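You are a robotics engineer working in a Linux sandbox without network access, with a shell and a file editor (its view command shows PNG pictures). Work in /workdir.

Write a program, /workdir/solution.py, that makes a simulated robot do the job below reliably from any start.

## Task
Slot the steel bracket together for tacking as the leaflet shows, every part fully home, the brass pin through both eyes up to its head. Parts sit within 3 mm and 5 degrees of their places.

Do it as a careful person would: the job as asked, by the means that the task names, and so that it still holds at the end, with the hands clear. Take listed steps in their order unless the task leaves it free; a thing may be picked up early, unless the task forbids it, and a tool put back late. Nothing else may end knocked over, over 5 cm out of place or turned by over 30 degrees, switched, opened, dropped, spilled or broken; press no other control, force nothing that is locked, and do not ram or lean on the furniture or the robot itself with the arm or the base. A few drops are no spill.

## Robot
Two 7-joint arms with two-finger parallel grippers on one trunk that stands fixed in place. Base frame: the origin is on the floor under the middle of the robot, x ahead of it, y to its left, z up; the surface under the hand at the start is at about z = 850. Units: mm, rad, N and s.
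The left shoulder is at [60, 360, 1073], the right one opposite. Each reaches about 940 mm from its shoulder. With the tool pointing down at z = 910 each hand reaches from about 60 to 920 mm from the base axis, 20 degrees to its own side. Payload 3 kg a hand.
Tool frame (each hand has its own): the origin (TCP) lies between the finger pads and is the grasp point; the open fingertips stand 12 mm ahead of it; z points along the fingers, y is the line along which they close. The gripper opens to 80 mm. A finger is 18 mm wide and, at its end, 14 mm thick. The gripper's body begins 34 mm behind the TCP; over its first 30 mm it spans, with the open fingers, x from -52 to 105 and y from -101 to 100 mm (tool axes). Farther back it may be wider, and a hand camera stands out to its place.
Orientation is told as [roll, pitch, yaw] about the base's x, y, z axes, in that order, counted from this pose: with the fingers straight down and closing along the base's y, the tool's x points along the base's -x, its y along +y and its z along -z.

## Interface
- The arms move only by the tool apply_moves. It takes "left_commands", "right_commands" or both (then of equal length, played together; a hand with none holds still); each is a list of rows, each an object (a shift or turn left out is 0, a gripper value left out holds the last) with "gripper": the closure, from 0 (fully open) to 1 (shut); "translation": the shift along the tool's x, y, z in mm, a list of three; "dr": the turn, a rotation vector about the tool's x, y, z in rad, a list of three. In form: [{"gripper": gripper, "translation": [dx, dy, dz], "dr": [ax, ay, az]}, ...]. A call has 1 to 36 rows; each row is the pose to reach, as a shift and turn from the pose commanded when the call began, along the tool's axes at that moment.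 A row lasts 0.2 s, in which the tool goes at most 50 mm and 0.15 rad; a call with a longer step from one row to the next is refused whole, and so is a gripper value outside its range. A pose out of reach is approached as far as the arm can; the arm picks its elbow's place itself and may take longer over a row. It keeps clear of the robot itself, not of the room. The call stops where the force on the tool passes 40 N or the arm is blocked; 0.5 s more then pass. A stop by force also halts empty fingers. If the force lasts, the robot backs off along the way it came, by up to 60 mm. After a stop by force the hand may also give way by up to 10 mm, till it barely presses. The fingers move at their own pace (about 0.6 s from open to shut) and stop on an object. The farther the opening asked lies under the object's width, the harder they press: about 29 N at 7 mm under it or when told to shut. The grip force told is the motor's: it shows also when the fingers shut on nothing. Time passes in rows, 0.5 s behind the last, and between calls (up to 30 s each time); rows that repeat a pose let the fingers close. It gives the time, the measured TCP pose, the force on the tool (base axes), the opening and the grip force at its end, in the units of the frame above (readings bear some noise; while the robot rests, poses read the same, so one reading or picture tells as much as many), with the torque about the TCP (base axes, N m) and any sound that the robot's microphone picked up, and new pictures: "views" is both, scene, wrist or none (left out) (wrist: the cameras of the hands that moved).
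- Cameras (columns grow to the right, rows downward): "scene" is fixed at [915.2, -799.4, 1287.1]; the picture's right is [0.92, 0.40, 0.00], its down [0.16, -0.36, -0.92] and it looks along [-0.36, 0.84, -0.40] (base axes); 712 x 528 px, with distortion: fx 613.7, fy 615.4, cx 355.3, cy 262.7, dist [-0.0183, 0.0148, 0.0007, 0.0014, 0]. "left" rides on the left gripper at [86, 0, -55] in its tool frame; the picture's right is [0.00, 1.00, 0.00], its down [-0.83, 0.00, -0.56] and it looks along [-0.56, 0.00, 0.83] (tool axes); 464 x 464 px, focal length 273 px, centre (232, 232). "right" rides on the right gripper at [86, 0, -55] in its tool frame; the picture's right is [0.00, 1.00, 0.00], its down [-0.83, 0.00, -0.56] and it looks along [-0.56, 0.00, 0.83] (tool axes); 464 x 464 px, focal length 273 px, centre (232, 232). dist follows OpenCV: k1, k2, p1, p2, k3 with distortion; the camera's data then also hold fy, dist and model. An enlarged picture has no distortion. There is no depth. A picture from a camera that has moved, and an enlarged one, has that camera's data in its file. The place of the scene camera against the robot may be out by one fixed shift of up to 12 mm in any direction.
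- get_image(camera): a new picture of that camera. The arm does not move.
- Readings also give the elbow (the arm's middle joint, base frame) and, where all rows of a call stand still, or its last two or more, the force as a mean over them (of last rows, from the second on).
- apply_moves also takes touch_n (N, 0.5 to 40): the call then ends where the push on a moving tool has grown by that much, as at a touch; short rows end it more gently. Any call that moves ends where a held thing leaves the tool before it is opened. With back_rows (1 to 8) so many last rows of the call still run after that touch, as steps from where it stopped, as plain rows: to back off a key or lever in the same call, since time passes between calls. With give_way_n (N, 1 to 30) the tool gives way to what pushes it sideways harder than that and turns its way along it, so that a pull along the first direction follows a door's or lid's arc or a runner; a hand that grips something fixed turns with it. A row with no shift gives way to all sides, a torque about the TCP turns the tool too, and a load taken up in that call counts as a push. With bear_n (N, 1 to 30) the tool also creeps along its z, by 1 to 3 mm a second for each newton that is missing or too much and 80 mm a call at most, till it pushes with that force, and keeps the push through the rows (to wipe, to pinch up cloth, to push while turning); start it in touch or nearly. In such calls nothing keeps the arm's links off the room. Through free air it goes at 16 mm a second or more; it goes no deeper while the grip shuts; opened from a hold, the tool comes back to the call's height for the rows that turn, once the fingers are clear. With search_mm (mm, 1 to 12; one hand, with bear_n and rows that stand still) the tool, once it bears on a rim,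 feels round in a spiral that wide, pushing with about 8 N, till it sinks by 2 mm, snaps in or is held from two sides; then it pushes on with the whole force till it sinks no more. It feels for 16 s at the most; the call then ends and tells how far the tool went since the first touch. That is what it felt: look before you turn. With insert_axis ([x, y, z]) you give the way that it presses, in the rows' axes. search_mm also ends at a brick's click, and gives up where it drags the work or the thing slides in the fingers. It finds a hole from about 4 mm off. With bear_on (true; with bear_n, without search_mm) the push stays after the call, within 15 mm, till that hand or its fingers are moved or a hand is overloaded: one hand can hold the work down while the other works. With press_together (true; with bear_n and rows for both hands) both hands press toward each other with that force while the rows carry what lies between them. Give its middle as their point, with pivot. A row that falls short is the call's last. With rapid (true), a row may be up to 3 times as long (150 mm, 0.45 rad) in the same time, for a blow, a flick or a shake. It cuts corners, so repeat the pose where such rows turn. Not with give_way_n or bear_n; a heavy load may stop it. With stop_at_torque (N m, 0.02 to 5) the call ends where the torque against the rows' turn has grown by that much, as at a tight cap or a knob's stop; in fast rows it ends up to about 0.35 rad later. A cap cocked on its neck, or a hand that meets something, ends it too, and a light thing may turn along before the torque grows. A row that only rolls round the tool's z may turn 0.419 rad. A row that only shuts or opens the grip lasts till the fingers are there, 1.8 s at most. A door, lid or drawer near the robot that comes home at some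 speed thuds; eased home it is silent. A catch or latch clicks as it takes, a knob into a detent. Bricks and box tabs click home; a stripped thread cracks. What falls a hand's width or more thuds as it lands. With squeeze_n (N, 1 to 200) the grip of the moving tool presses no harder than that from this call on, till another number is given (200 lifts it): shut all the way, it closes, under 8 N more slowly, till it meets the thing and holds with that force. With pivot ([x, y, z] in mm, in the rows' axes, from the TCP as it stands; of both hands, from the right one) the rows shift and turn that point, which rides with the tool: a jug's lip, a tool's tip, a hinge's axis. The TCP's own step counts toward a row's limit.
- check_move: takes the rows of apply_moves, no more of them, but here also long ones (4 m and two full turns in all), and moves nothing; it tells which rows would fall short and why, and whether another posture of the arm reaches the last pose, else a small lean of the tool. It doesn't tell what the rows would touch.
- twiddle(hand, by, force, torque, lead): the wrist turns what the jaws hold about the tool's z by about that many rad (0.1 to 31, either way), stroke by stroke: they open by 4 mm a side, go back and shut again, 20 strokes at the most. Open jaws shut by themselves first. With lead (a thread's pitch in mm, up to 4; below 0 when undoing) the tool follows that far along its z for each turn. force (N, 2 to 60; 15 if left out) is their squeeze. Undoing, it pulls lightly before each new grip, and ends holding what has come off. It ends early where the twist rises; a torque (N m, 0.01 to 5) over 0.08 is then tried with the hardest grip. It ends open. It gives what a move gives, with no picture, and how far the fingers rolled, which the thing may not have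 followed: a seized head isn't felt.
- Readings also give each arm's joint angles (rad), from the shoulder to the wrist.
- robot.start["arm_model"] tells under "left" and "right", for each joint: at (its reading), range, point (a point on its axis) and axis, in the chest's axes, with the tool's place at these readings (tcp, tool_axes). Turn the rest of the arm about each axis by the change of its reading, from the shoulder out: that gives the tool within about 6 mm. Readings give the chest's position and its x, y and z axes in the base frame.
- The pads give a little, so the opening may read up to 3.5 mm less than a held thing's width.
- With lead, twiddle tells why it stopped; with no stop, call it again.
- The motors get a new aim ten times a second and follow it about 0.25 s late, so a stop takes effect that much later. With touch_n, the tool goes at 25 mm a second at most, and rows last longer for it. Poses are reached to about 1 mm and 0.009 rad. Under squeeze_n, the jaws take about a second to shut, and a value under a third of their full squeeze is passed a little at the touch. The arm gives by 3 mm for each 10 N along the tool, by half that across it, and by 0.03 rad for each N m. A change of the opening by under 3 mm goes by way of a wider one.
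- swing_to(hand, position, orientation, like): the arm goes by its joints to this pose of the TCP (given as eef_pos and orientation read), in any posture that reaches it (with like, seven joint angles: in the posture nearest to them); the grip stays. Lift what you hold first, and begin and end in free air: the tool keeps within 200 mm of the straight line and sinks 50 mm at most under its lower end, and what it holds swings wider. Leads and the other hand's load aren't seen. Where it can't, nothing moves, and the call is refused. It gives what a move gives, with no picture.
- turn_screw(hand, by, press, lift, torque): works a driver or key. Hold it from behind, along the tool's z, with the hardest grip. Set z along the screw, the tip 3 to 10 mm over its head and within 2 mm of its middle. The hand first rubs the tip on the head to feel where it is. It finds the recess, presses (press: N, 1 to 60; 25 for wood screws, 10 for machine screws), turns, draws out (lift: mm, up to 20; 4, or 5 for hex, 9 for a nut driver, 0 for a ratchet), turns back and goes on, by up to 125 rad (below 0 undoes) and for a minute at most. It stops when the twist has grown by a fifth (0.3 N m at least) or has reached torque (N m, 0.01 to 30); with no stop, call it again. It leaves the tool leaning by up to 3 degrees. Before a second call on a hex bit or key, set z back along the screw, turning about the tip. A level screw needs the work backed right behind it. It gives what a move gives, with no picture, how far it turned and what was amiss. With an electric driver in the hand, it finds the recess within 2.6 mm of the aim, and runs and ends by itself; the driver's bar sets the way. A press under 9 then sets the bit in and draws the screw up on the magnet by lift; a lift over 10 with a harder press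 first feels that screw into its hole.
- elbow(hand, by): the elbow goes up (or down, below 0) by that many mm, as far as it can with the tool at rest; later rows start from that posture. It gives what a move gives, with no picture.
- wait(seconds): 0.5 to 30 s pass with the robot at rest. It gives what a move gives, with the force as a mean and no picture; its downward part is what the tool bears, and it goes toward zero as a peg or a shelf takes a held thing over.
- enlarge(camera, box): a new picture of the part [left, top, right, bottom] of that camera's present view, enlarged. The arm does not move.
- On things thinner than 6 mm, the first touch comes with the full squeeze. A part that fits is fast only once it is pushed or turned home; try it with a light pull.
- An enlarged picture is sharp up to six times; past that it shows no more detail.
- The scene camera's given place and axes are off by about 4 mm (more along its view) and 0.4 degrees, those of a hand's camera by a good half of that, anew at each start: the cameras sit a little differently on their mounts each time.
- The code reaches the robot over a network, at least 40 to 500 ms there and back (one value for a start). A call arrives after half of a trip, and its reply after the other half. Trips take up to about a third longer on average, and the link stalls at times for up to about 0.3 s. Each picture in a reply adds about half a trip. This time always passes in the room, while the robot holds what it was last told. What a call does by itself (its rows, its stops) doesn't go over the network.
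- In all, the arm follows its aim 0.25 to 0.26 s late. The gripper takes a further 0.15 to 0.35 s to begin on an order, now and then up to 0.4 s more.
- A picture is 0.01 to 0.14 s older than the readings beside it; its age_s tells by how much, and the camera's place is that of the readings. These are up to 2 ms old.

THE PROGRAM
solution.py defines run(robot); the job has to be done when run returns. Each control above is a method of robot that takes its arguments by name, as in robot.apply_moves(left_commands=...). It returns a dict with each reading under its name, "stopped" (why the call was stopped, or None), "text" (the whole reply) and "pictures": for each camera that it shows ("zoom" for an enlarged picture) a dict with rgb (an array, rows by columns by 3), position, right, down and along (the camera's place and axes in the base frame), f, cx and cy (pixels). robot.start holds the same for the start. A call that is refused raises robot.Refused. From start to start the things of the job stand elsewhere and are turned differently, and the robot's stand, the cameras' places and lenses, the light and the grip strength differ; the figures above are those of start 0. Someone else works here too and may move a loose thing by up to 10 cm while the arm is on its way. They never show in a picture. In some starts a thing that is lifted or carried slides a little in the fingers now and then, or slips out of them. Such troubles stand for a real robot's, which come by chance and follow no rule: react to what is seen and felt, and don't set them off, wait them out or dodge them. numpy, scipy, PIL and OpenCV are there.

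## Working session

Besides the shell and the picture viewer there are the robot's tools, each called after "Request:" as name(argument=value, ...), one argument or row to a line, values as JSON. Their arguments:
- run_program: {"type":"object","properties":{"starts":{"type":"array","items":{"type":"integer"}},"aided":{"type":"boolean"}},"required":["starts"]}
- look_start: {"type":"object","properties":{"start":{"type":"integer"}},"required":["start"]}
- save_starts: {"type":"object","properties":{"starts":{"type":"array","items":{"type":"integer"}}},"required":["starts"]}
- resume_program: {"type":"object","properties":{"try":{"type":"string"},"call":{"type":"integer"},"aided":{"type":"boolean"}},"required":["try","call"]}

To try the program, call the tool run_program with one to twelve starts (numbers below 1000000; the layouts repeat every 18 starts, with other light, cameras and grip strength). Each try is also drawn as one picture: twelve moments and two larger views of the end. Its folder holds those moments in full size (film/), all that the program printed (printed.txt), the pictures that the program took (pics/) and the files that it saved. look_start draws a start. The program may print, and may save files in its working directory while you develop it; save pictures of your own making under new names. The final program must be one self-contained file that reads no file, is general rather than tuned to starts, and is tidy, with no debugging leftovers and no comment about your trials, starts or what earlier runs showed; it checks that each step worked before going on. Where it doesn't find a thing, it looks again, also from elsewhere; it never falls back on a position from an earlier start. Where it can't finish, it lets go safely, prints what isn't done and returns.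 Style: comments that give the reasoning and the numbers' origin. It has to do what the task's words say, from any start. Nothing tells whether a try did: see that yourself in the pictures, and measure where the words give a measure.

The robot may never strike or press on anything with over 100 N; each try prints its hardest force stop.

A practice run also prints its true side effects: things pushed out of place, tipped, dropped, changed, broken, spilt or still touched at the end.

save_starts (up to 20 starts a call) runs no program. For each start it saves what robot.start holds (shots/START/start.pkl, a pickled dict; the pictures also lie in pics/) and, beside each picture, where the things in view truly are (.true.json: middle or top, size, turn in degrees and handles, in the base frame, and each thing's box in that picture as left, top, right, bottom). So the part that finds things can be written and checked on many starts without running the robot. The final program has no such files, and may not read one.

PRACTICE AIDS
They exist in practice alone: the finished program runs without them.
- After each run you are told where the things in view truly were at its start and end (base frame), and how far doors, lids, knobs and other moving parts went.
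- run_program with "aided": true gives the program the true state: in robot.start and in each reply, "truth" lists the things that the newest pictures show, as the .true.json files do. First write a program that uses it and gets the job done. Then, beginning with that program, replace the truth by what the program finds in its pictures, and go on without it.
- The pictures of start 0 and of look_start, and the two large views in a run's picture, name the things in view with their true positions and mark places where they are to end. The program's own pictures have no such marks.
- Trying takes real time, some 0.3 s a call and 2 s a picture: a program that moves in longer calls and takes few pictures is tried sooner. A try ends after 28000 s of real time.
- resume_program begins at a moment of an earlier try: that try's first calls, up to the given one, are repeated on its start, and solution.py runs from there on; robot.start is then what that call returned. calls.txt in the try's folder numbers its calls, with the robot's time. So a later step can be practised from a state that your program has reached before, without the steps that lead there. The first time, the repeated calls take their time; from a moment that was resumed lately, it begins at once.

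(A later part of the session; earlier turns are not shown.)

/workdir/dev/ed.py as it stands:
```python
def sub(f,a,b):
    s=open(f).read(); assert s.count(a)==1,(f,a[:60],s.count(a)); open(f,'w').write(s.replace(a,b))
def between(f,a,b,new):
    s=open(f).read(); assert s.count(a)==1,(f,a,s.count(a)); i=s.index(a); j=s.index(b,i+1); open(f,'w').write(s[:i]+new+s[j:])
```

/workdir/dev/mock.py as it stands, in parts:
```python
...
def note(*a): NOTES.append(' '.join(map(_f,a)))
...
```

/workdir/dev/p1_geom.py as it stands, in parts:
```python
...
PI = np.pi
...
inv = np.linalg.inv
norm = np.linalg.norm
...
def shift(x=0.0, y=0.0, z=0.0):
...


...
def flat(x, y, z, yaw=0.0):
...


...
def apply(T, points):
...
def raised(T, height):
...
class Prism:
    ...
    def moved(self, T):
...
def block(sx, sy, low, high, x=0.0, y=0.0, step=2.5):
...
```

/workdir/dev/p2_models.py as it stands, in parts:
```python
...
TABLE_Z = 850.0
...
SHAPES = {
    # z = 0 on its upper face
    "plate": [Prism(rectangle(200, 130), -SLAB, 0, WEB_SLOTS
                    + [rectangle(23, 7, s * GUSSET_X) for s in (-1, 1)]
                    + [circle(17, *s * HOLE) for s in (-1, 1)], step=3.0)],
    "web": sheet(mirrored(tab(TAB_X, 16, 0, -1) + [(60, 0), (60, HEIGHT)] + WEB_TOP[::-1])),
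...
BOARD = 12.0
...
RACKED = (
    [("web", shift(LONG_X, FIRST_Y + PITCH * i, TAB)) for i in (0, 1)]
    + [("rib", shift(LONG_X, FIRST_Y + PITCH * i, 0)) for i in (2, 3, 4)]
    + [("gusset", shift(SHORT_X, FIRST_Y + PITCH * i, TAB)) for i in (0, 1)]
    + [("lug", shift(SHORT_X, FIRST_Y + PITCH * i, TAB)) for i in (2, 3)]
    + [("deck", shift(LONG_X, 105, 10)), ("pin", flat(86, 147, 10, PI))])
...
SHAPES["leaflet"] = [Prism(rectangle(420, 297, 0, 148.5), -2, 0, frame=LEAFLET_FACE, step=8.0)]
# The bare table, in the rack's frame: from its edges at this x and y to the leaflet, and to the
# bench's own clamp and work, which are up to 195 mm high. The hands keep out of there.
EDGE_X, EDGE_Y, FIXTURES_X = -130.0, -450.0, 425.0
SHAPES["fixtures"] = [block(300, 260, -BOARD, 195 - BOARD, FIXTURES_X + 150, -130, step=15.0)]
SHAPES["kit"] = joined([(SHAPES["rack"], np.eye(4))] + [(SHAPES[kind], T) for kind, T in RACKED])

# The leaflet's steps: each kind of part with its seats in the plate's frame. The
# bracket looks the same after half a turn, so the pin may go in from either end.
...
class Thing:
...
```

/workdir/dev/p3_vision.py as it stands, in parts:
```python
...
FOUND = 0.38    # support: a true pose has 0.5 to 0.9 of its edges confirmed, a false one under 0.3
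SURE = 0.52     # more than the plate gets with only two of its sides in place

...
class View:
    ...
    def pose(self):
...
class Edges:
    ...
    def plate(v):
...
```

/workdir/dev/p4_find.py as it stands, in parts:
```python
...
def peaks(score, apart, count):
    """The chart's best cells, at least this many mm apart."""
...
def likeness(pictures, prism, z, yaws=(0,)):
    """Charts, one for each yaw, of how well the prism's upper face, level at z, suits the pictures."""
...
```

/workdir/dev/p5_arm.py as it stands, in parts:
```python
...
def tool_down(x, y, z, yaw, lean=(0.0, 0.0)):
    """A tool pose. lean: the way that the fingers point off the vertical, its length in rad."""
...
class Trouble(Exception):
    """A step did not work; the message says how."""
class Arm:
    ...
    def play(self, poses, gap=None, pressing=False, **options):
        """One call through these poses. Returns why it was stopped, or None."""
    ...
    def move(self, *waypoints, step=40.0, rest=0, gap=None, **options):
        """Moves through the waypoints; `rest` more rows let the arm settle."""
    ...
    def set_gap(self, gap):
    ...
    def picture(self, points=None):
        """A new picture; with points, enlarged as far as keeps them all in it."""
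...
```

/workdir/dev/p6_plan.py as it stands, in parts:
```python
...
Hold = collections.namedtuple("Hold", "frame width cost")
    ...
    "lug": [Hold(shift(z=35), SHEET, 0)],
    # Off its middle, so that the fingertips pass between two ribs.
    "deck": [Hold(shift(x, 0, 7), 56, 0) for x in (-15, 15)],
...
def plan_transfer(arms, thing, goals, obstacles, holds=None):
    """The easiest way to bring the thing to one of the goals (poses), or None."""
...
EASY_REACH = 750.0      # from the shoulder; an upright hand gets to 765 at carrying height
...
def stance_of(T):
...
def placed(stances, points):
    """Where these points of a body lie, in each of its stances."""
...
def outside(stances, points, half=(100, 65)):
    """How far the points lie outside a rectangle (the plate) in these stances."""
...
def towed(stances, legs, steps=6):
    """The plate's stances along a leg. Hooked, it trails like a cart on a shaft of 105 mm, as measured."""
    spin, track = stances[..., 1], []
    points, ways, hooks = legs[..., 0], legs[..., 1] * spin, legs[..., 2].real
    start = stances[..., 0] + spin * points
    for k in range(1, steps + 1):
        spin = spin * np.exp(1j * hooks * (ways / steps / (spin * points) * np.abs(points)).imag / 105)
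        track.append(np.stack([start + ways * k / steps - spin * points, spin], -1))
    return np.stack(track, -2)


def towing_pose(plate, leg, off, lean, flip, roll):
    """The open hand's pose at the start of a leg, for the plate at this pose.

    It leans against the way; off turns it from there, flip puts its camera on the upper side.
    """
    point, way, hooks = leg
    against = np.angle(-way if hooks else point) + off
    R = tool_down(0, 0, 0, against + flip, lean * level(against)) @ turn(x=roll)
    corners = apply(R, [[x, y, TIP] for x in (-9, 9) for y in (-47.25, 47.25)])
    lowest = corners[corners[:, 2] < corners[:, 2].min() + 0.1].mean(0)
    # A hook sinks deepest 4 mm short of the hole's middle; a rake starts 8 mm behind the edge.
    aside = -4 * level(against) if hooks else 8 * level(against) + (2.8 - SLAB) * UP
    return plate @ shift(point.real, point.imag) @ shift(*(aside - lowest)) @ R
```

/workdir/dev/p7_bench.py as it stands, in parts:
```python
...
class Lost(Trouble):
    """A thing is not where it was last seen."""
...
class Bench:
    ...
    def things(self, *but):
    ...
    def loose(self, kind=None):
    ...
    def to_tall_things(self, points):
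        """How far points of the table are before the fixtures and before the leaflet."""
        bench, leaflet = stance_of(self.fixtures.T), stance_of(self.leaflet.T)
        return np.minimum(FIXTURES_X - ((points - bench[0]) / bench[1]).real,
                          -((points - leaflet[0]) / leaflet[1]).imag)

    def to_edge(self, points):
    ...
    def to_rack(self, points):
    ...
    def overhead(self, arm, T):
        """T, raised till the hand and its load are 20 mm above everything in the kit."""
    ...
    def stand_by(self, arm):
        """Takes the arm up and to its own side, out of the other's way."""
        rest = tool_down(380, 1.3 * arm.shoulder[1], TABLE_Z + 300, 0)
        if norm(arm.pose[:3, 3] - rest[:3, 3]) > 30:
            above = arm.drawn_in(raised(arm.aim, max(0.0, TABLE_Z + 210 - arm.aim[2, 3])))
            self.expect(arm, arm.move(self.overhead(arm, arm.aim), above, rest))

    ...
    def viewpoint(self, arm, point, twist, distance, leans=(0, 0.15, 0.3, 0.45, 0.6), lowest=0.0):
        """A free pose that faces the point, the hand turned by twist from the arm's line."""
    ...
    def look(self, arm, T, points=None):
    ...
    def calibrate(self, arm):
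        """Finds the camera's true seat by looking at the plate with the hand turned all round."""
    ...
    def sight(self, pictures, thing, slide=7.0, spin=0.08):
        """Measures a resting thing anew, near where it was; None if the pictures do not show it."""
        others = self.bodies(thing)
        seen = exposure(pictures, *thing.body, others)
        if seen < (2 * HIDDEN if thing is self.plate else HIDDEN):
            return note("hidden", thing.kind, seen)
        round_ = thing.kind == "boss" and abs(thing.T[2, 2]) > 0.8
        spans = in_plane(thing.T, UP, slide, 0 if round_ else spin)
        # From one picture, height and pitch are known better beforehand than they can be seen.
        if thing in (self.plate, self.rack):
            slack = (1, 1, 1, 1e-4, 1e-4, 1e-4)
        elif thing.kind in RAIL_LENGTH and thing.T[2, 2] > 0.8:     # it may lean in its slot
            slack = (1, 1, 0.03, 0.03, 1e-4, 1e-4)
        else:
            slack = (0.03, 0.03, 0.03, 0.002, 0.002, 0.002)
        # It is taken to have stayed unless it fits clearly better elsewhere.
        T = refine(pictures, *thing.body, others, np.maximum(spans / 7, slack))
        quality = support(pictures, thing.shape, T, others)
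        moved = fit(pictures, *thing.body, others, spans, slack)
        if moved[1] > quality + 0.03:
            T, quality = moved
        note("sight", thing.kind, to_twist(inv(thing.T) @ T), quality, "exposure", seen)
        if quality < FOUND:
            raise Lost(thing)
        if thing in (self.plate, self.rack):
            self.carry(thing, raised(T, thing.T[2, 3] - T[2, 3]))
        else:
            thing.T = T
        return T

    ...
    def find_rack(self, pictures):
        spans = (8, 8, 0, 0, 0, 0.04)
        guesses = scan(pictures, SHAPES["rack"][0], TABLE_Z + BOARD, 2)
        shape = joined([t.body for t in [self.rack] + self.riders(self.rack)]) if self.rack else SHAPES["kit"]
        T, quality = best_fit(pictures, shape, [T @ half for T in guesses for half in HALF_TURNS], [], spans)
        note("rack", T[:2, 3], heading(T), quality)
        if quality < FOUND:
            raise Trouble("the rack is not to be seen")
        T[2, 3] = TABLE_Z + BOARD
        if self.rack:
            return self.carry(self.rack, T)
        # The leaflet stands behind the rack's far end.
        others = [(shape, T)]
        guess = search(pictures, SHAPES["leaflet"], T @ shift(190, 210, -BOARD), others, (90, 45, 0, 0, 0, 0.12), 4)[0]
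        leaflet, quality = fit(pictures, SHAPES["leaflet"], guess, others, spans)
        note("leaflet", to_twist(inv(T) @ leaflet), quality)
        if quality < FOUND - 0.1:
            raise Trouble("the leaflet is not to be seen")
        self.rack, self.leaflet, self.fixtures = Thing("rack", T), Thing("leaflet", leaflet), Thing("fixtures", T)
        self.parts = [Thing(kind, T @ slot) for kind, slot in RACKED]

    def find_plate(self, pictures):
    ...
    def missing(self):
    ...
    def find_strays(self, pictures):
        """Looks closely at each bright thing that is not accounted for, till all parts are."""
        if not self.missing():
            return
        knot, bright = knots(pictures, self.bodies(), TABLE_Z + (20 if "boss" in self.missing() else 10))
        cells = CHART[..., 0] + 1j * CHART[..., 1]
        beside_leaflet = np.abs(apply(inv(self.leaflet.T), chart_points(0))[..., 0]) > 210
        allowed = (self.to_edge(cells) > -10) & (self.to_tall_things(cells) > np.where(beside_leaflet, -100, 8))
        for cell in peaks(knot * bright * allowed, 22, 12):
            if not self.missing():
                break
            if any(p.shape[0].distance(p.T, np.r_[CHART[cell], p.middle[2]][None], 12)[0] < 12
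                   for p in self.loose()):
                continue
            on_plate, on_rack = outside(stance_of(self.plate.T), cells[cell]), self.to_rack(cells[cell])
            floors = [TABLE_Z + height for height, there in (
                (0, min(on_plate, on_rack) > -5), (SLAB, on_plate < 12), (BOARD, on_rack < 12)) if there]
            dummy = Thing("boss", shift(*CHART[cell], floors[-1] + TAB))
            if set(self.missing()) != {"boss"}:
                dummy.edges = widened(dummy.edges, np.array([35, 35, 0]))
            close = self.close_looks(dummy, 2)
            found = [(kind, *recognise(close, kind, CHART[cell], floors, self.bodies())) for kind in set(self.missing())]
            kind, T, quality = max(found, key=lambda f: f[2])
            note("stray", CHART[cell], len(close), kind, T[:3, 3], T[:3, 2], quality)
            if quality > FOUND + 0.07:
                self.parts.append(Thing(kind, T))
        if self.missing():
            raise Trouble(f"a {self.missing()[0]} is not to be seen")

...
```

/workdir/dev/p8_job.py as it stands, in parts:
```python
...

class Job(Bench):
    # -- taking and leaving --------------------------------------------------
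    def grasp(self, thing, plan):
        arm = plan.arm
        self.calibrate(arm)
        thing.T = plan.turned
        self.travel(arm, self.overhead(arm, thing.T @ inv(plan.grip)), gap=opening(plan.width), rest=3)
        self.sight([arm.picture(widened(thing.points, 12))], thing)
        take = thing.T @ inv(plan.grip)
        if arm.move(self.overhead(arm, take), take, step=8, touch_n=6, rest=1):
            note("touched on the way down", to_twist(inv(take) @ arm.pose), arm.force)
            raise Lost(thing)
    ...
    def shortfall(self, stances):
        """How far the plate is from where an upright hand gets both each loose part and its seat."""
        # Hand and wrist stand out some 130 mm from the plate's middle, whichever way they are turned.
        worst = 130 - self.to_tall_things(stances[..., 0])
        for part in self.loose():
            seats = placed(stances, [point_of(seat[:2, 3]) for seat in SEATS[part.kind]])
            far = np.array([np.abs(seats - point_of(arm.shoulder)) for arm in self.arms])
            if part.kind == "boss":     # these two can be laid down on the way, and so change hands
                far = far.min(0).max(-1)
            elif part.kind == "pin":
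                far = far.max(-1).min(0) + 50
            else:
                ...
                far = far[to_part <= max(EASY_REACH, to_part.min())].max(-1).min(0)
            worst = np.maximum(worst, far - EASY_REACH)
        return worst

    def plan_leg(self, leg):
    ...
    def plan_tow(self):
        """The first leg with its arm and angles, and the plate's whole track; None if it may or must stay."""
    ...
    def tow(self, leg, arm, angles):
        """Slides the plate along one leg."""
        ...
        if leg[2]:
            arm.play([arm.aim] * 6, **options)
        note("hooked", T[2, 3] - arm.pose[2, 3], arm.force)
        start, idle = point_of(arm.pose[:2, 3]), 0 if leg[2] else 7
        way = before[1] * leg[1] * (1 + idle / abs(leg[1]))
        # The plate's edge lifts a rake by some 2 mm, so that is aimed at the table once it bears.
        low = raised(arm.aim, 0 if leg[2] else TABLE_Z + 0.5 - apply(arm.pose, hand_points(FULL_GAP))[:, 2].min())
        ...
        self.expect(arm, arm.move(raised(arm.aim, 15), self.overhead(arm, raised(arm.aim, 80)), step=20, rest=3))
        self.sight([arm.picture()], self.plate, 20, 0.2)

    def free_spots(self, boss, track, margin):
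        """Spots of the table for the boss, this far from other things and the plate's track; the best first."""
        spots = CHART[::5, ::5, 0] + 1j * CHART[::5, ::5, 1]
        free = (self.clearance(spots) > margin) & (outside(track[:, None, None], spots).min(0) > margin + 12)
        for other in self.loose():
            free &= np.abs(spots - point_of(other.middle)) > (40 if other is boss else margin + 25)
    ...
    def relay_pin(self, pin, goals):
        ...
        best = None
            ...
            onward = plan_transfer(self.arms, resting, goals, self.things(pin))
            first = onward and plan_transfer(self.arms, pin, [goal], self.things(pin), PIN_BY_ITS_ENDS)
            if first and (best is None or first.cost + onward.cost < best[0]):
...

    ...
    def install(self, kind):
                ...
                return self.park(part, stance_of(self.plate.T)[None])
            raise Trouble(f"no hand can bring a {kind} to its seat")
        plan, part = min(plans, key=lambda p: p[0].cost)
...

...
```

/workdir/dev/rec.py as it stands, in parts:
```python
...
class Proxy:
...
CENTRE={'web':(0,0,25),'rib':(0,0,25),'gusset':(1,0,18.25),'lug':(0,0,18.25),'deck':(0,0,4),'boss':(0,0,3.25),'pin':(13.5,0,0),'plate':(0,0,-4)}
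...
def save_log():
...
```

```bash
cd /workdir/dev; python3 - <<'E'
from ed import *
# A fixtures, stand-by
between('p2_models.py',"# The bare table, in the rack's frame",'SHAPES["kit"]','''# The bare table, in the rack's frame: from its edges at this x and y to the leaflet, and to the
# bench's own clamp and work, which are up to 195 mm high. The hands keep out of there, and
# away from the monitor that hangs beyond the rack's far end.
EDGE_X, EDGE_Y, FIXTURES_X = -130.0, -450.0, 425.0
SHAPES["fixtures"] = [block(300, 330, -BOARD, 195 - BOARD, FIXTURES_X + 150, -15, step=15.0),
                      block(600, 100, 150, 560, step=30.0).moved(flat(-225, 585, 0, -0.35))]
''')
sub('p7_bench.py',"rest = tool_down(380, 1.3 * arm.shoulder[1], TABLE_Z + 300, 0)","rest = tool_down(350, 1.05 * arm.shoulder[1], TABLE_Z + 300, 0)")
# B room for the hand at the seats
sub('p7_bench.py',"""        bench, leaflet = stance_of(self.fixtures.T), stance_of(self.leaflet.T)
        return np.minimum(FIXTURES_X - ((points - bench[0]) / bench[1]).real,
                          -((points - leaflet[0]) / leaflet[1]).imag)
""","""        leaflet = stance_of(self.leaflet.T)
        return np.minimum(self.to_fixtures(points), -((points - leaflet[0]) / leaflet[1]).imag)

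    def to_fixtures(self, points):
        bench = stance_of(self.fixtures.T)
        return FIXTURES_X - ((points - bench[0]) / bench[1]).real
""")
sub('p8_job.py',"""        worst = 130 - self.to_tall_things(stances[..., 0])
""","""        worst = 130 - self.to_tall_things(stances[..., 0])
        if self.loose("gusset"):    # at the outer ribs and the gussets, the hand's body reaches to these corners
            corners = [x * point.real + y * point.imag * 1j for point in (145 + 32j, 105 + 101j)
                       for x in (-1, 1) for y in (-1, 1)]
            worst = np.maximum(worst, 12 - self.to_fixtures(placed(stances, corners)).min(-1))
""")
sub('p8_job.py',"""            worst = np.maximum(worst, far - EASY_REACH)
        return worst
""","""            worst = np.maximum(worst, far - EASY_REACH)
        return worst + self.margin
""")
sub('p8_job.py',"""class Job(Bench):
""","""class Job(Bench):
    margin = 0.0    # asked of the plate's place on top of the usual, once that has proved too tight

""")
sub('p8_job.py',"""            raise Trouble(f"no hand can bring a {kind} to its seat")""","""            self.margin = 15 - (self.shortfall(stance_of(self.plate.T)) - self.margin)
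            if self.plan_tow():
                return None
            raise Trouble(f"no hand can bring a {kind} to its seat")""")
# D ranking
sub('p7_bench.py',"""        for cell in peaks(knot * bright * allowed, 22, 12):
""","""        score = 2 * knot
        if "boss" in self.missing():    # one that stands shows a ring, 21 mm above what it stands on
            raised_floor = np.minimum(outside(stance_of(self.plate.T), cells), self.to_rack(cells)) < 8
            score += np.maximum(*(likeness(pictures, SHAPES["boss"][0], TABLE_Z + z)[0] * where
                                  for z, where in ((21, 1), (30, raised_floor))))
        for cell in peaks(score * bright * allowed, 22, 12):
""")
# E rack threshold
sub('p3_vision.py',"SURE = 0.52 ","FAINT = 0.27    # enough for the rack and the leaflet: they are large, and many of their edges are weak\nSURE = 0.52 ")
sub('p7_bench.py',"""        if quality < FOUND:
            raise Trouble("the rack""","""        if quality < FAINT:
            raise Trouble("the rack""")
sub('p7_bench.py',"if quality < FOUND - 0.1:","if quality < FAINT:")
sub('p7_bench.py',"""        if quality < FOUND:
            raise Lost(thing)""","""        if quality < (FAINT if thing is self.rack else FOUND):
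            raise Lost(thing)""")
# F hook
sub('p6_plan.py',"on a shaft of 105 mm","on a shaft of 165 mm"); sub('p6_plan.py',".imag / 105)",".imag / 165)")
sub('p6_plan.py',"""    # A hook sinks deepest 4 mm short of the hole's middle; a rake starts 8 mm behind the edge.
    aside = -4 * level""","""    # A hook's tip slants, so it starts 2 mm short of the hole's middle; a rake starts 8 mm behind the edge.
    aside = -2 * level""")
sub('p8_job.py',"""            arm.play([arm.aim] * 6, **options)
""","""            arm.play([arm.aim] * 6, **options)
            if T[2, 3] - arm.pose[2, 3] < 3:    # a corner of the fingertip is on the rim
                note("rim", T[2, 3] - arm.pose[2, 3])
                arm.play([arm.aim] * 2, search_mm=4, **options)
""")
sub('p8_job.py',"""        self.sight([arm.picture()], self.plate, 20, 0.2)
""","""        try:
            self.sight([arm.picture()], self.plate, 20, 0.2)
        except Lost:    # the fingers slipped on the way
            note("tow slipped")
            T = self.viewpoint(arm, self.plate.place, 0, 350)
            self.find_plate([arm.picture() if T is None else self.look(arm, T)])
""")
# G pin hold, C boss holds, J deck, K pin from the table
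between('p6_plan.py',"    # Off its middle, so","PIN_BY_ITS_ENDS",'''    # Off its middle, so that the fingertips pass between two ribs; higher if it lies on the table.
    "deck": [Hold(shift(x, 0, z), 56, z - 7) for x in (-15, 15) for z in (7, 13.5)],
    # A leaning hand needs a higher hold; those beside the axis suit a boss on its side or its head.
    "boss": [Hold(shift(z=14), 24, 0), Hold(shift(z=17.5), 24, 3)]
    + [Hold(shift(x, 0, z), 24, 6) for x in (-5, 5) for z in (10.5, -3)],
    # By the head, best with the point toward the camera.
    "pin": [Hold(flat(-12, 0, z, yaw), 20, cost + 2 * z) for yaw, cost in ((PI, 0), (0, 35)) for z in (2, 4.5)],
}
''')
E
cat > x2.py <<'E'
# ---- development only: how do fallen parts come to rest
def run(robot):
    job=Job(Proxy(robot)); JOB[:]=[job]; arm=job.arms[0]
    def tr(cam='right'):
        t=robot.get_image(camera=cam)['truth']; return t['things'] if isinstance(t,dict) else t
    job.stand_by(job.arms[1]); arm.move(tool_down(480,-20,1150,0),rest=2); T0=tr()+tr('scene')
    seed=int(abs(robot.start['right_eef_pos'][0]*10+robot.start['right_wrist_force'][0]*100)); rng=np.random.default_rng(seed)
    web=[t for t in T0 if 'web' in t['name']][0]; pin=[t for t in T0 if 'pin' in t['name']][0]
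    R=flat(*pin['centre'][:2],862,np.radians(web['yaw']))@shift(-72.5,-147)
    job.rack=Thing('rack',R); job.leaflet=Thing('leaflet',R@shift(190,195,-12)); job.fixtures=Thing('fixtures',R)
    t=[t for t in T0 if 'foot' in t['name']][0]; job.plate=Thing('plate',flat(*t['centre'][:2],858,np.radians(t['yaw'])))
    job.parts=[Thing(k,R@t) for k,t in RACKED]; job.calibrate(arm)
    a,b=rng.integers(5),5+rng.integers(4); out=[]; n=0
    def where(part,near):
        ts=[t for t in tr() if part.kind in t['name']]; known=[apply(p.T,CENTRE[p.kind]) for p in job.parts if p is not part]
        ts=[t for t in ts if min(norm(k-t['centre']) for k in known)>6]
        if not ts: return None
        t=min(ts,key=lambda t:norm(near[:2]-t['centre'][:2])); return t
    def say(tag,part,origin):
        near=arm.pose[:3,3].copy(); arm.part=None; arm.set_gap(80); job.look(arm,job.viewpoint(arm,np.r_[near[:2],870],0,260)); t=where(part,near)
        if t: out.append(f"{tag} {part.kind} d={((np.array(t['centre'])-near)@R[:3,:3])[:2].round()} h{t['centre'][2]-850:.0f} yaw{t['yaw']-web['yaw']:.0f} t{t['tilt']}")
        else: out.append(f'{tag} {part.kind} unseen')
        job.parts.remove(part)
    for i,part in enumerate(list(job.parts)):
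        if not (i<=a or 5<=i<=b): continue
        try:
            plan=plan_transfer([arm],part,[part.T],job.things(part)); job.grasp(part,plan); take=arm.aim; top=job.overhead(arm,take)
            side=R@shift(-40+70*(n%4),-260-90*(n//4))@inv(R); n+=1
            away=shift(*(apply(side,R[:3,3])-top[:3,3])[:2])@top; slipped=False
            for rep in range(1 if i in(a,b) else 4):
                for name,T,step in (('lift',top,15),('out',away,40),('back',top,40),('down',raised(take,3),8))[:1 if i in(a,b) else 2 if rep==3 else 4]:
                    s=arm.move(T,step=step,rest=2)
                    if arm.gap<2: say(f'REAL@{name}{rep} z{arm.pose[2,3]:.0f} {str(s)[:17]}',part,take); slipped=True; break
                    if name=='out':
                        t=where(part,arm.pose[:3,3]); e=apply(inv(arm.pose),t['centre'])-apply(arm.grip,CENTRE[part.kind])
                        if norm(e)>2.2 or t['tilt']>1: out.append(f'slide {part.kind} {rep} {e.round(1)} t{t["tilt"]}')
                if slipped: break
                if name=='down':
                    arm.move(raised(take,-6),step=2.5,touch_n=4); arm.part=None; arm.set_gap(22); arm.move(take); arm.set_gap(0); arm.part=part
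            if not slipped:
                if i in(a,b): arm.move(shift(*R[:3,1]*rng.uniform(-3,3))@top)
                arm.part=None; arm.set_gap(12); say('rack' if i in(a,b) else 'table',part,take)
        except Trouble as e: out.append(f'{part.kind} {e}'[:60]); arm.part=None; arm.set_gap(22); arm.move(raised(arm.aim,60))
    print('; '.join(out)); save_log()
E
sh mk.sh x2.py
```

```text
(no output)
```

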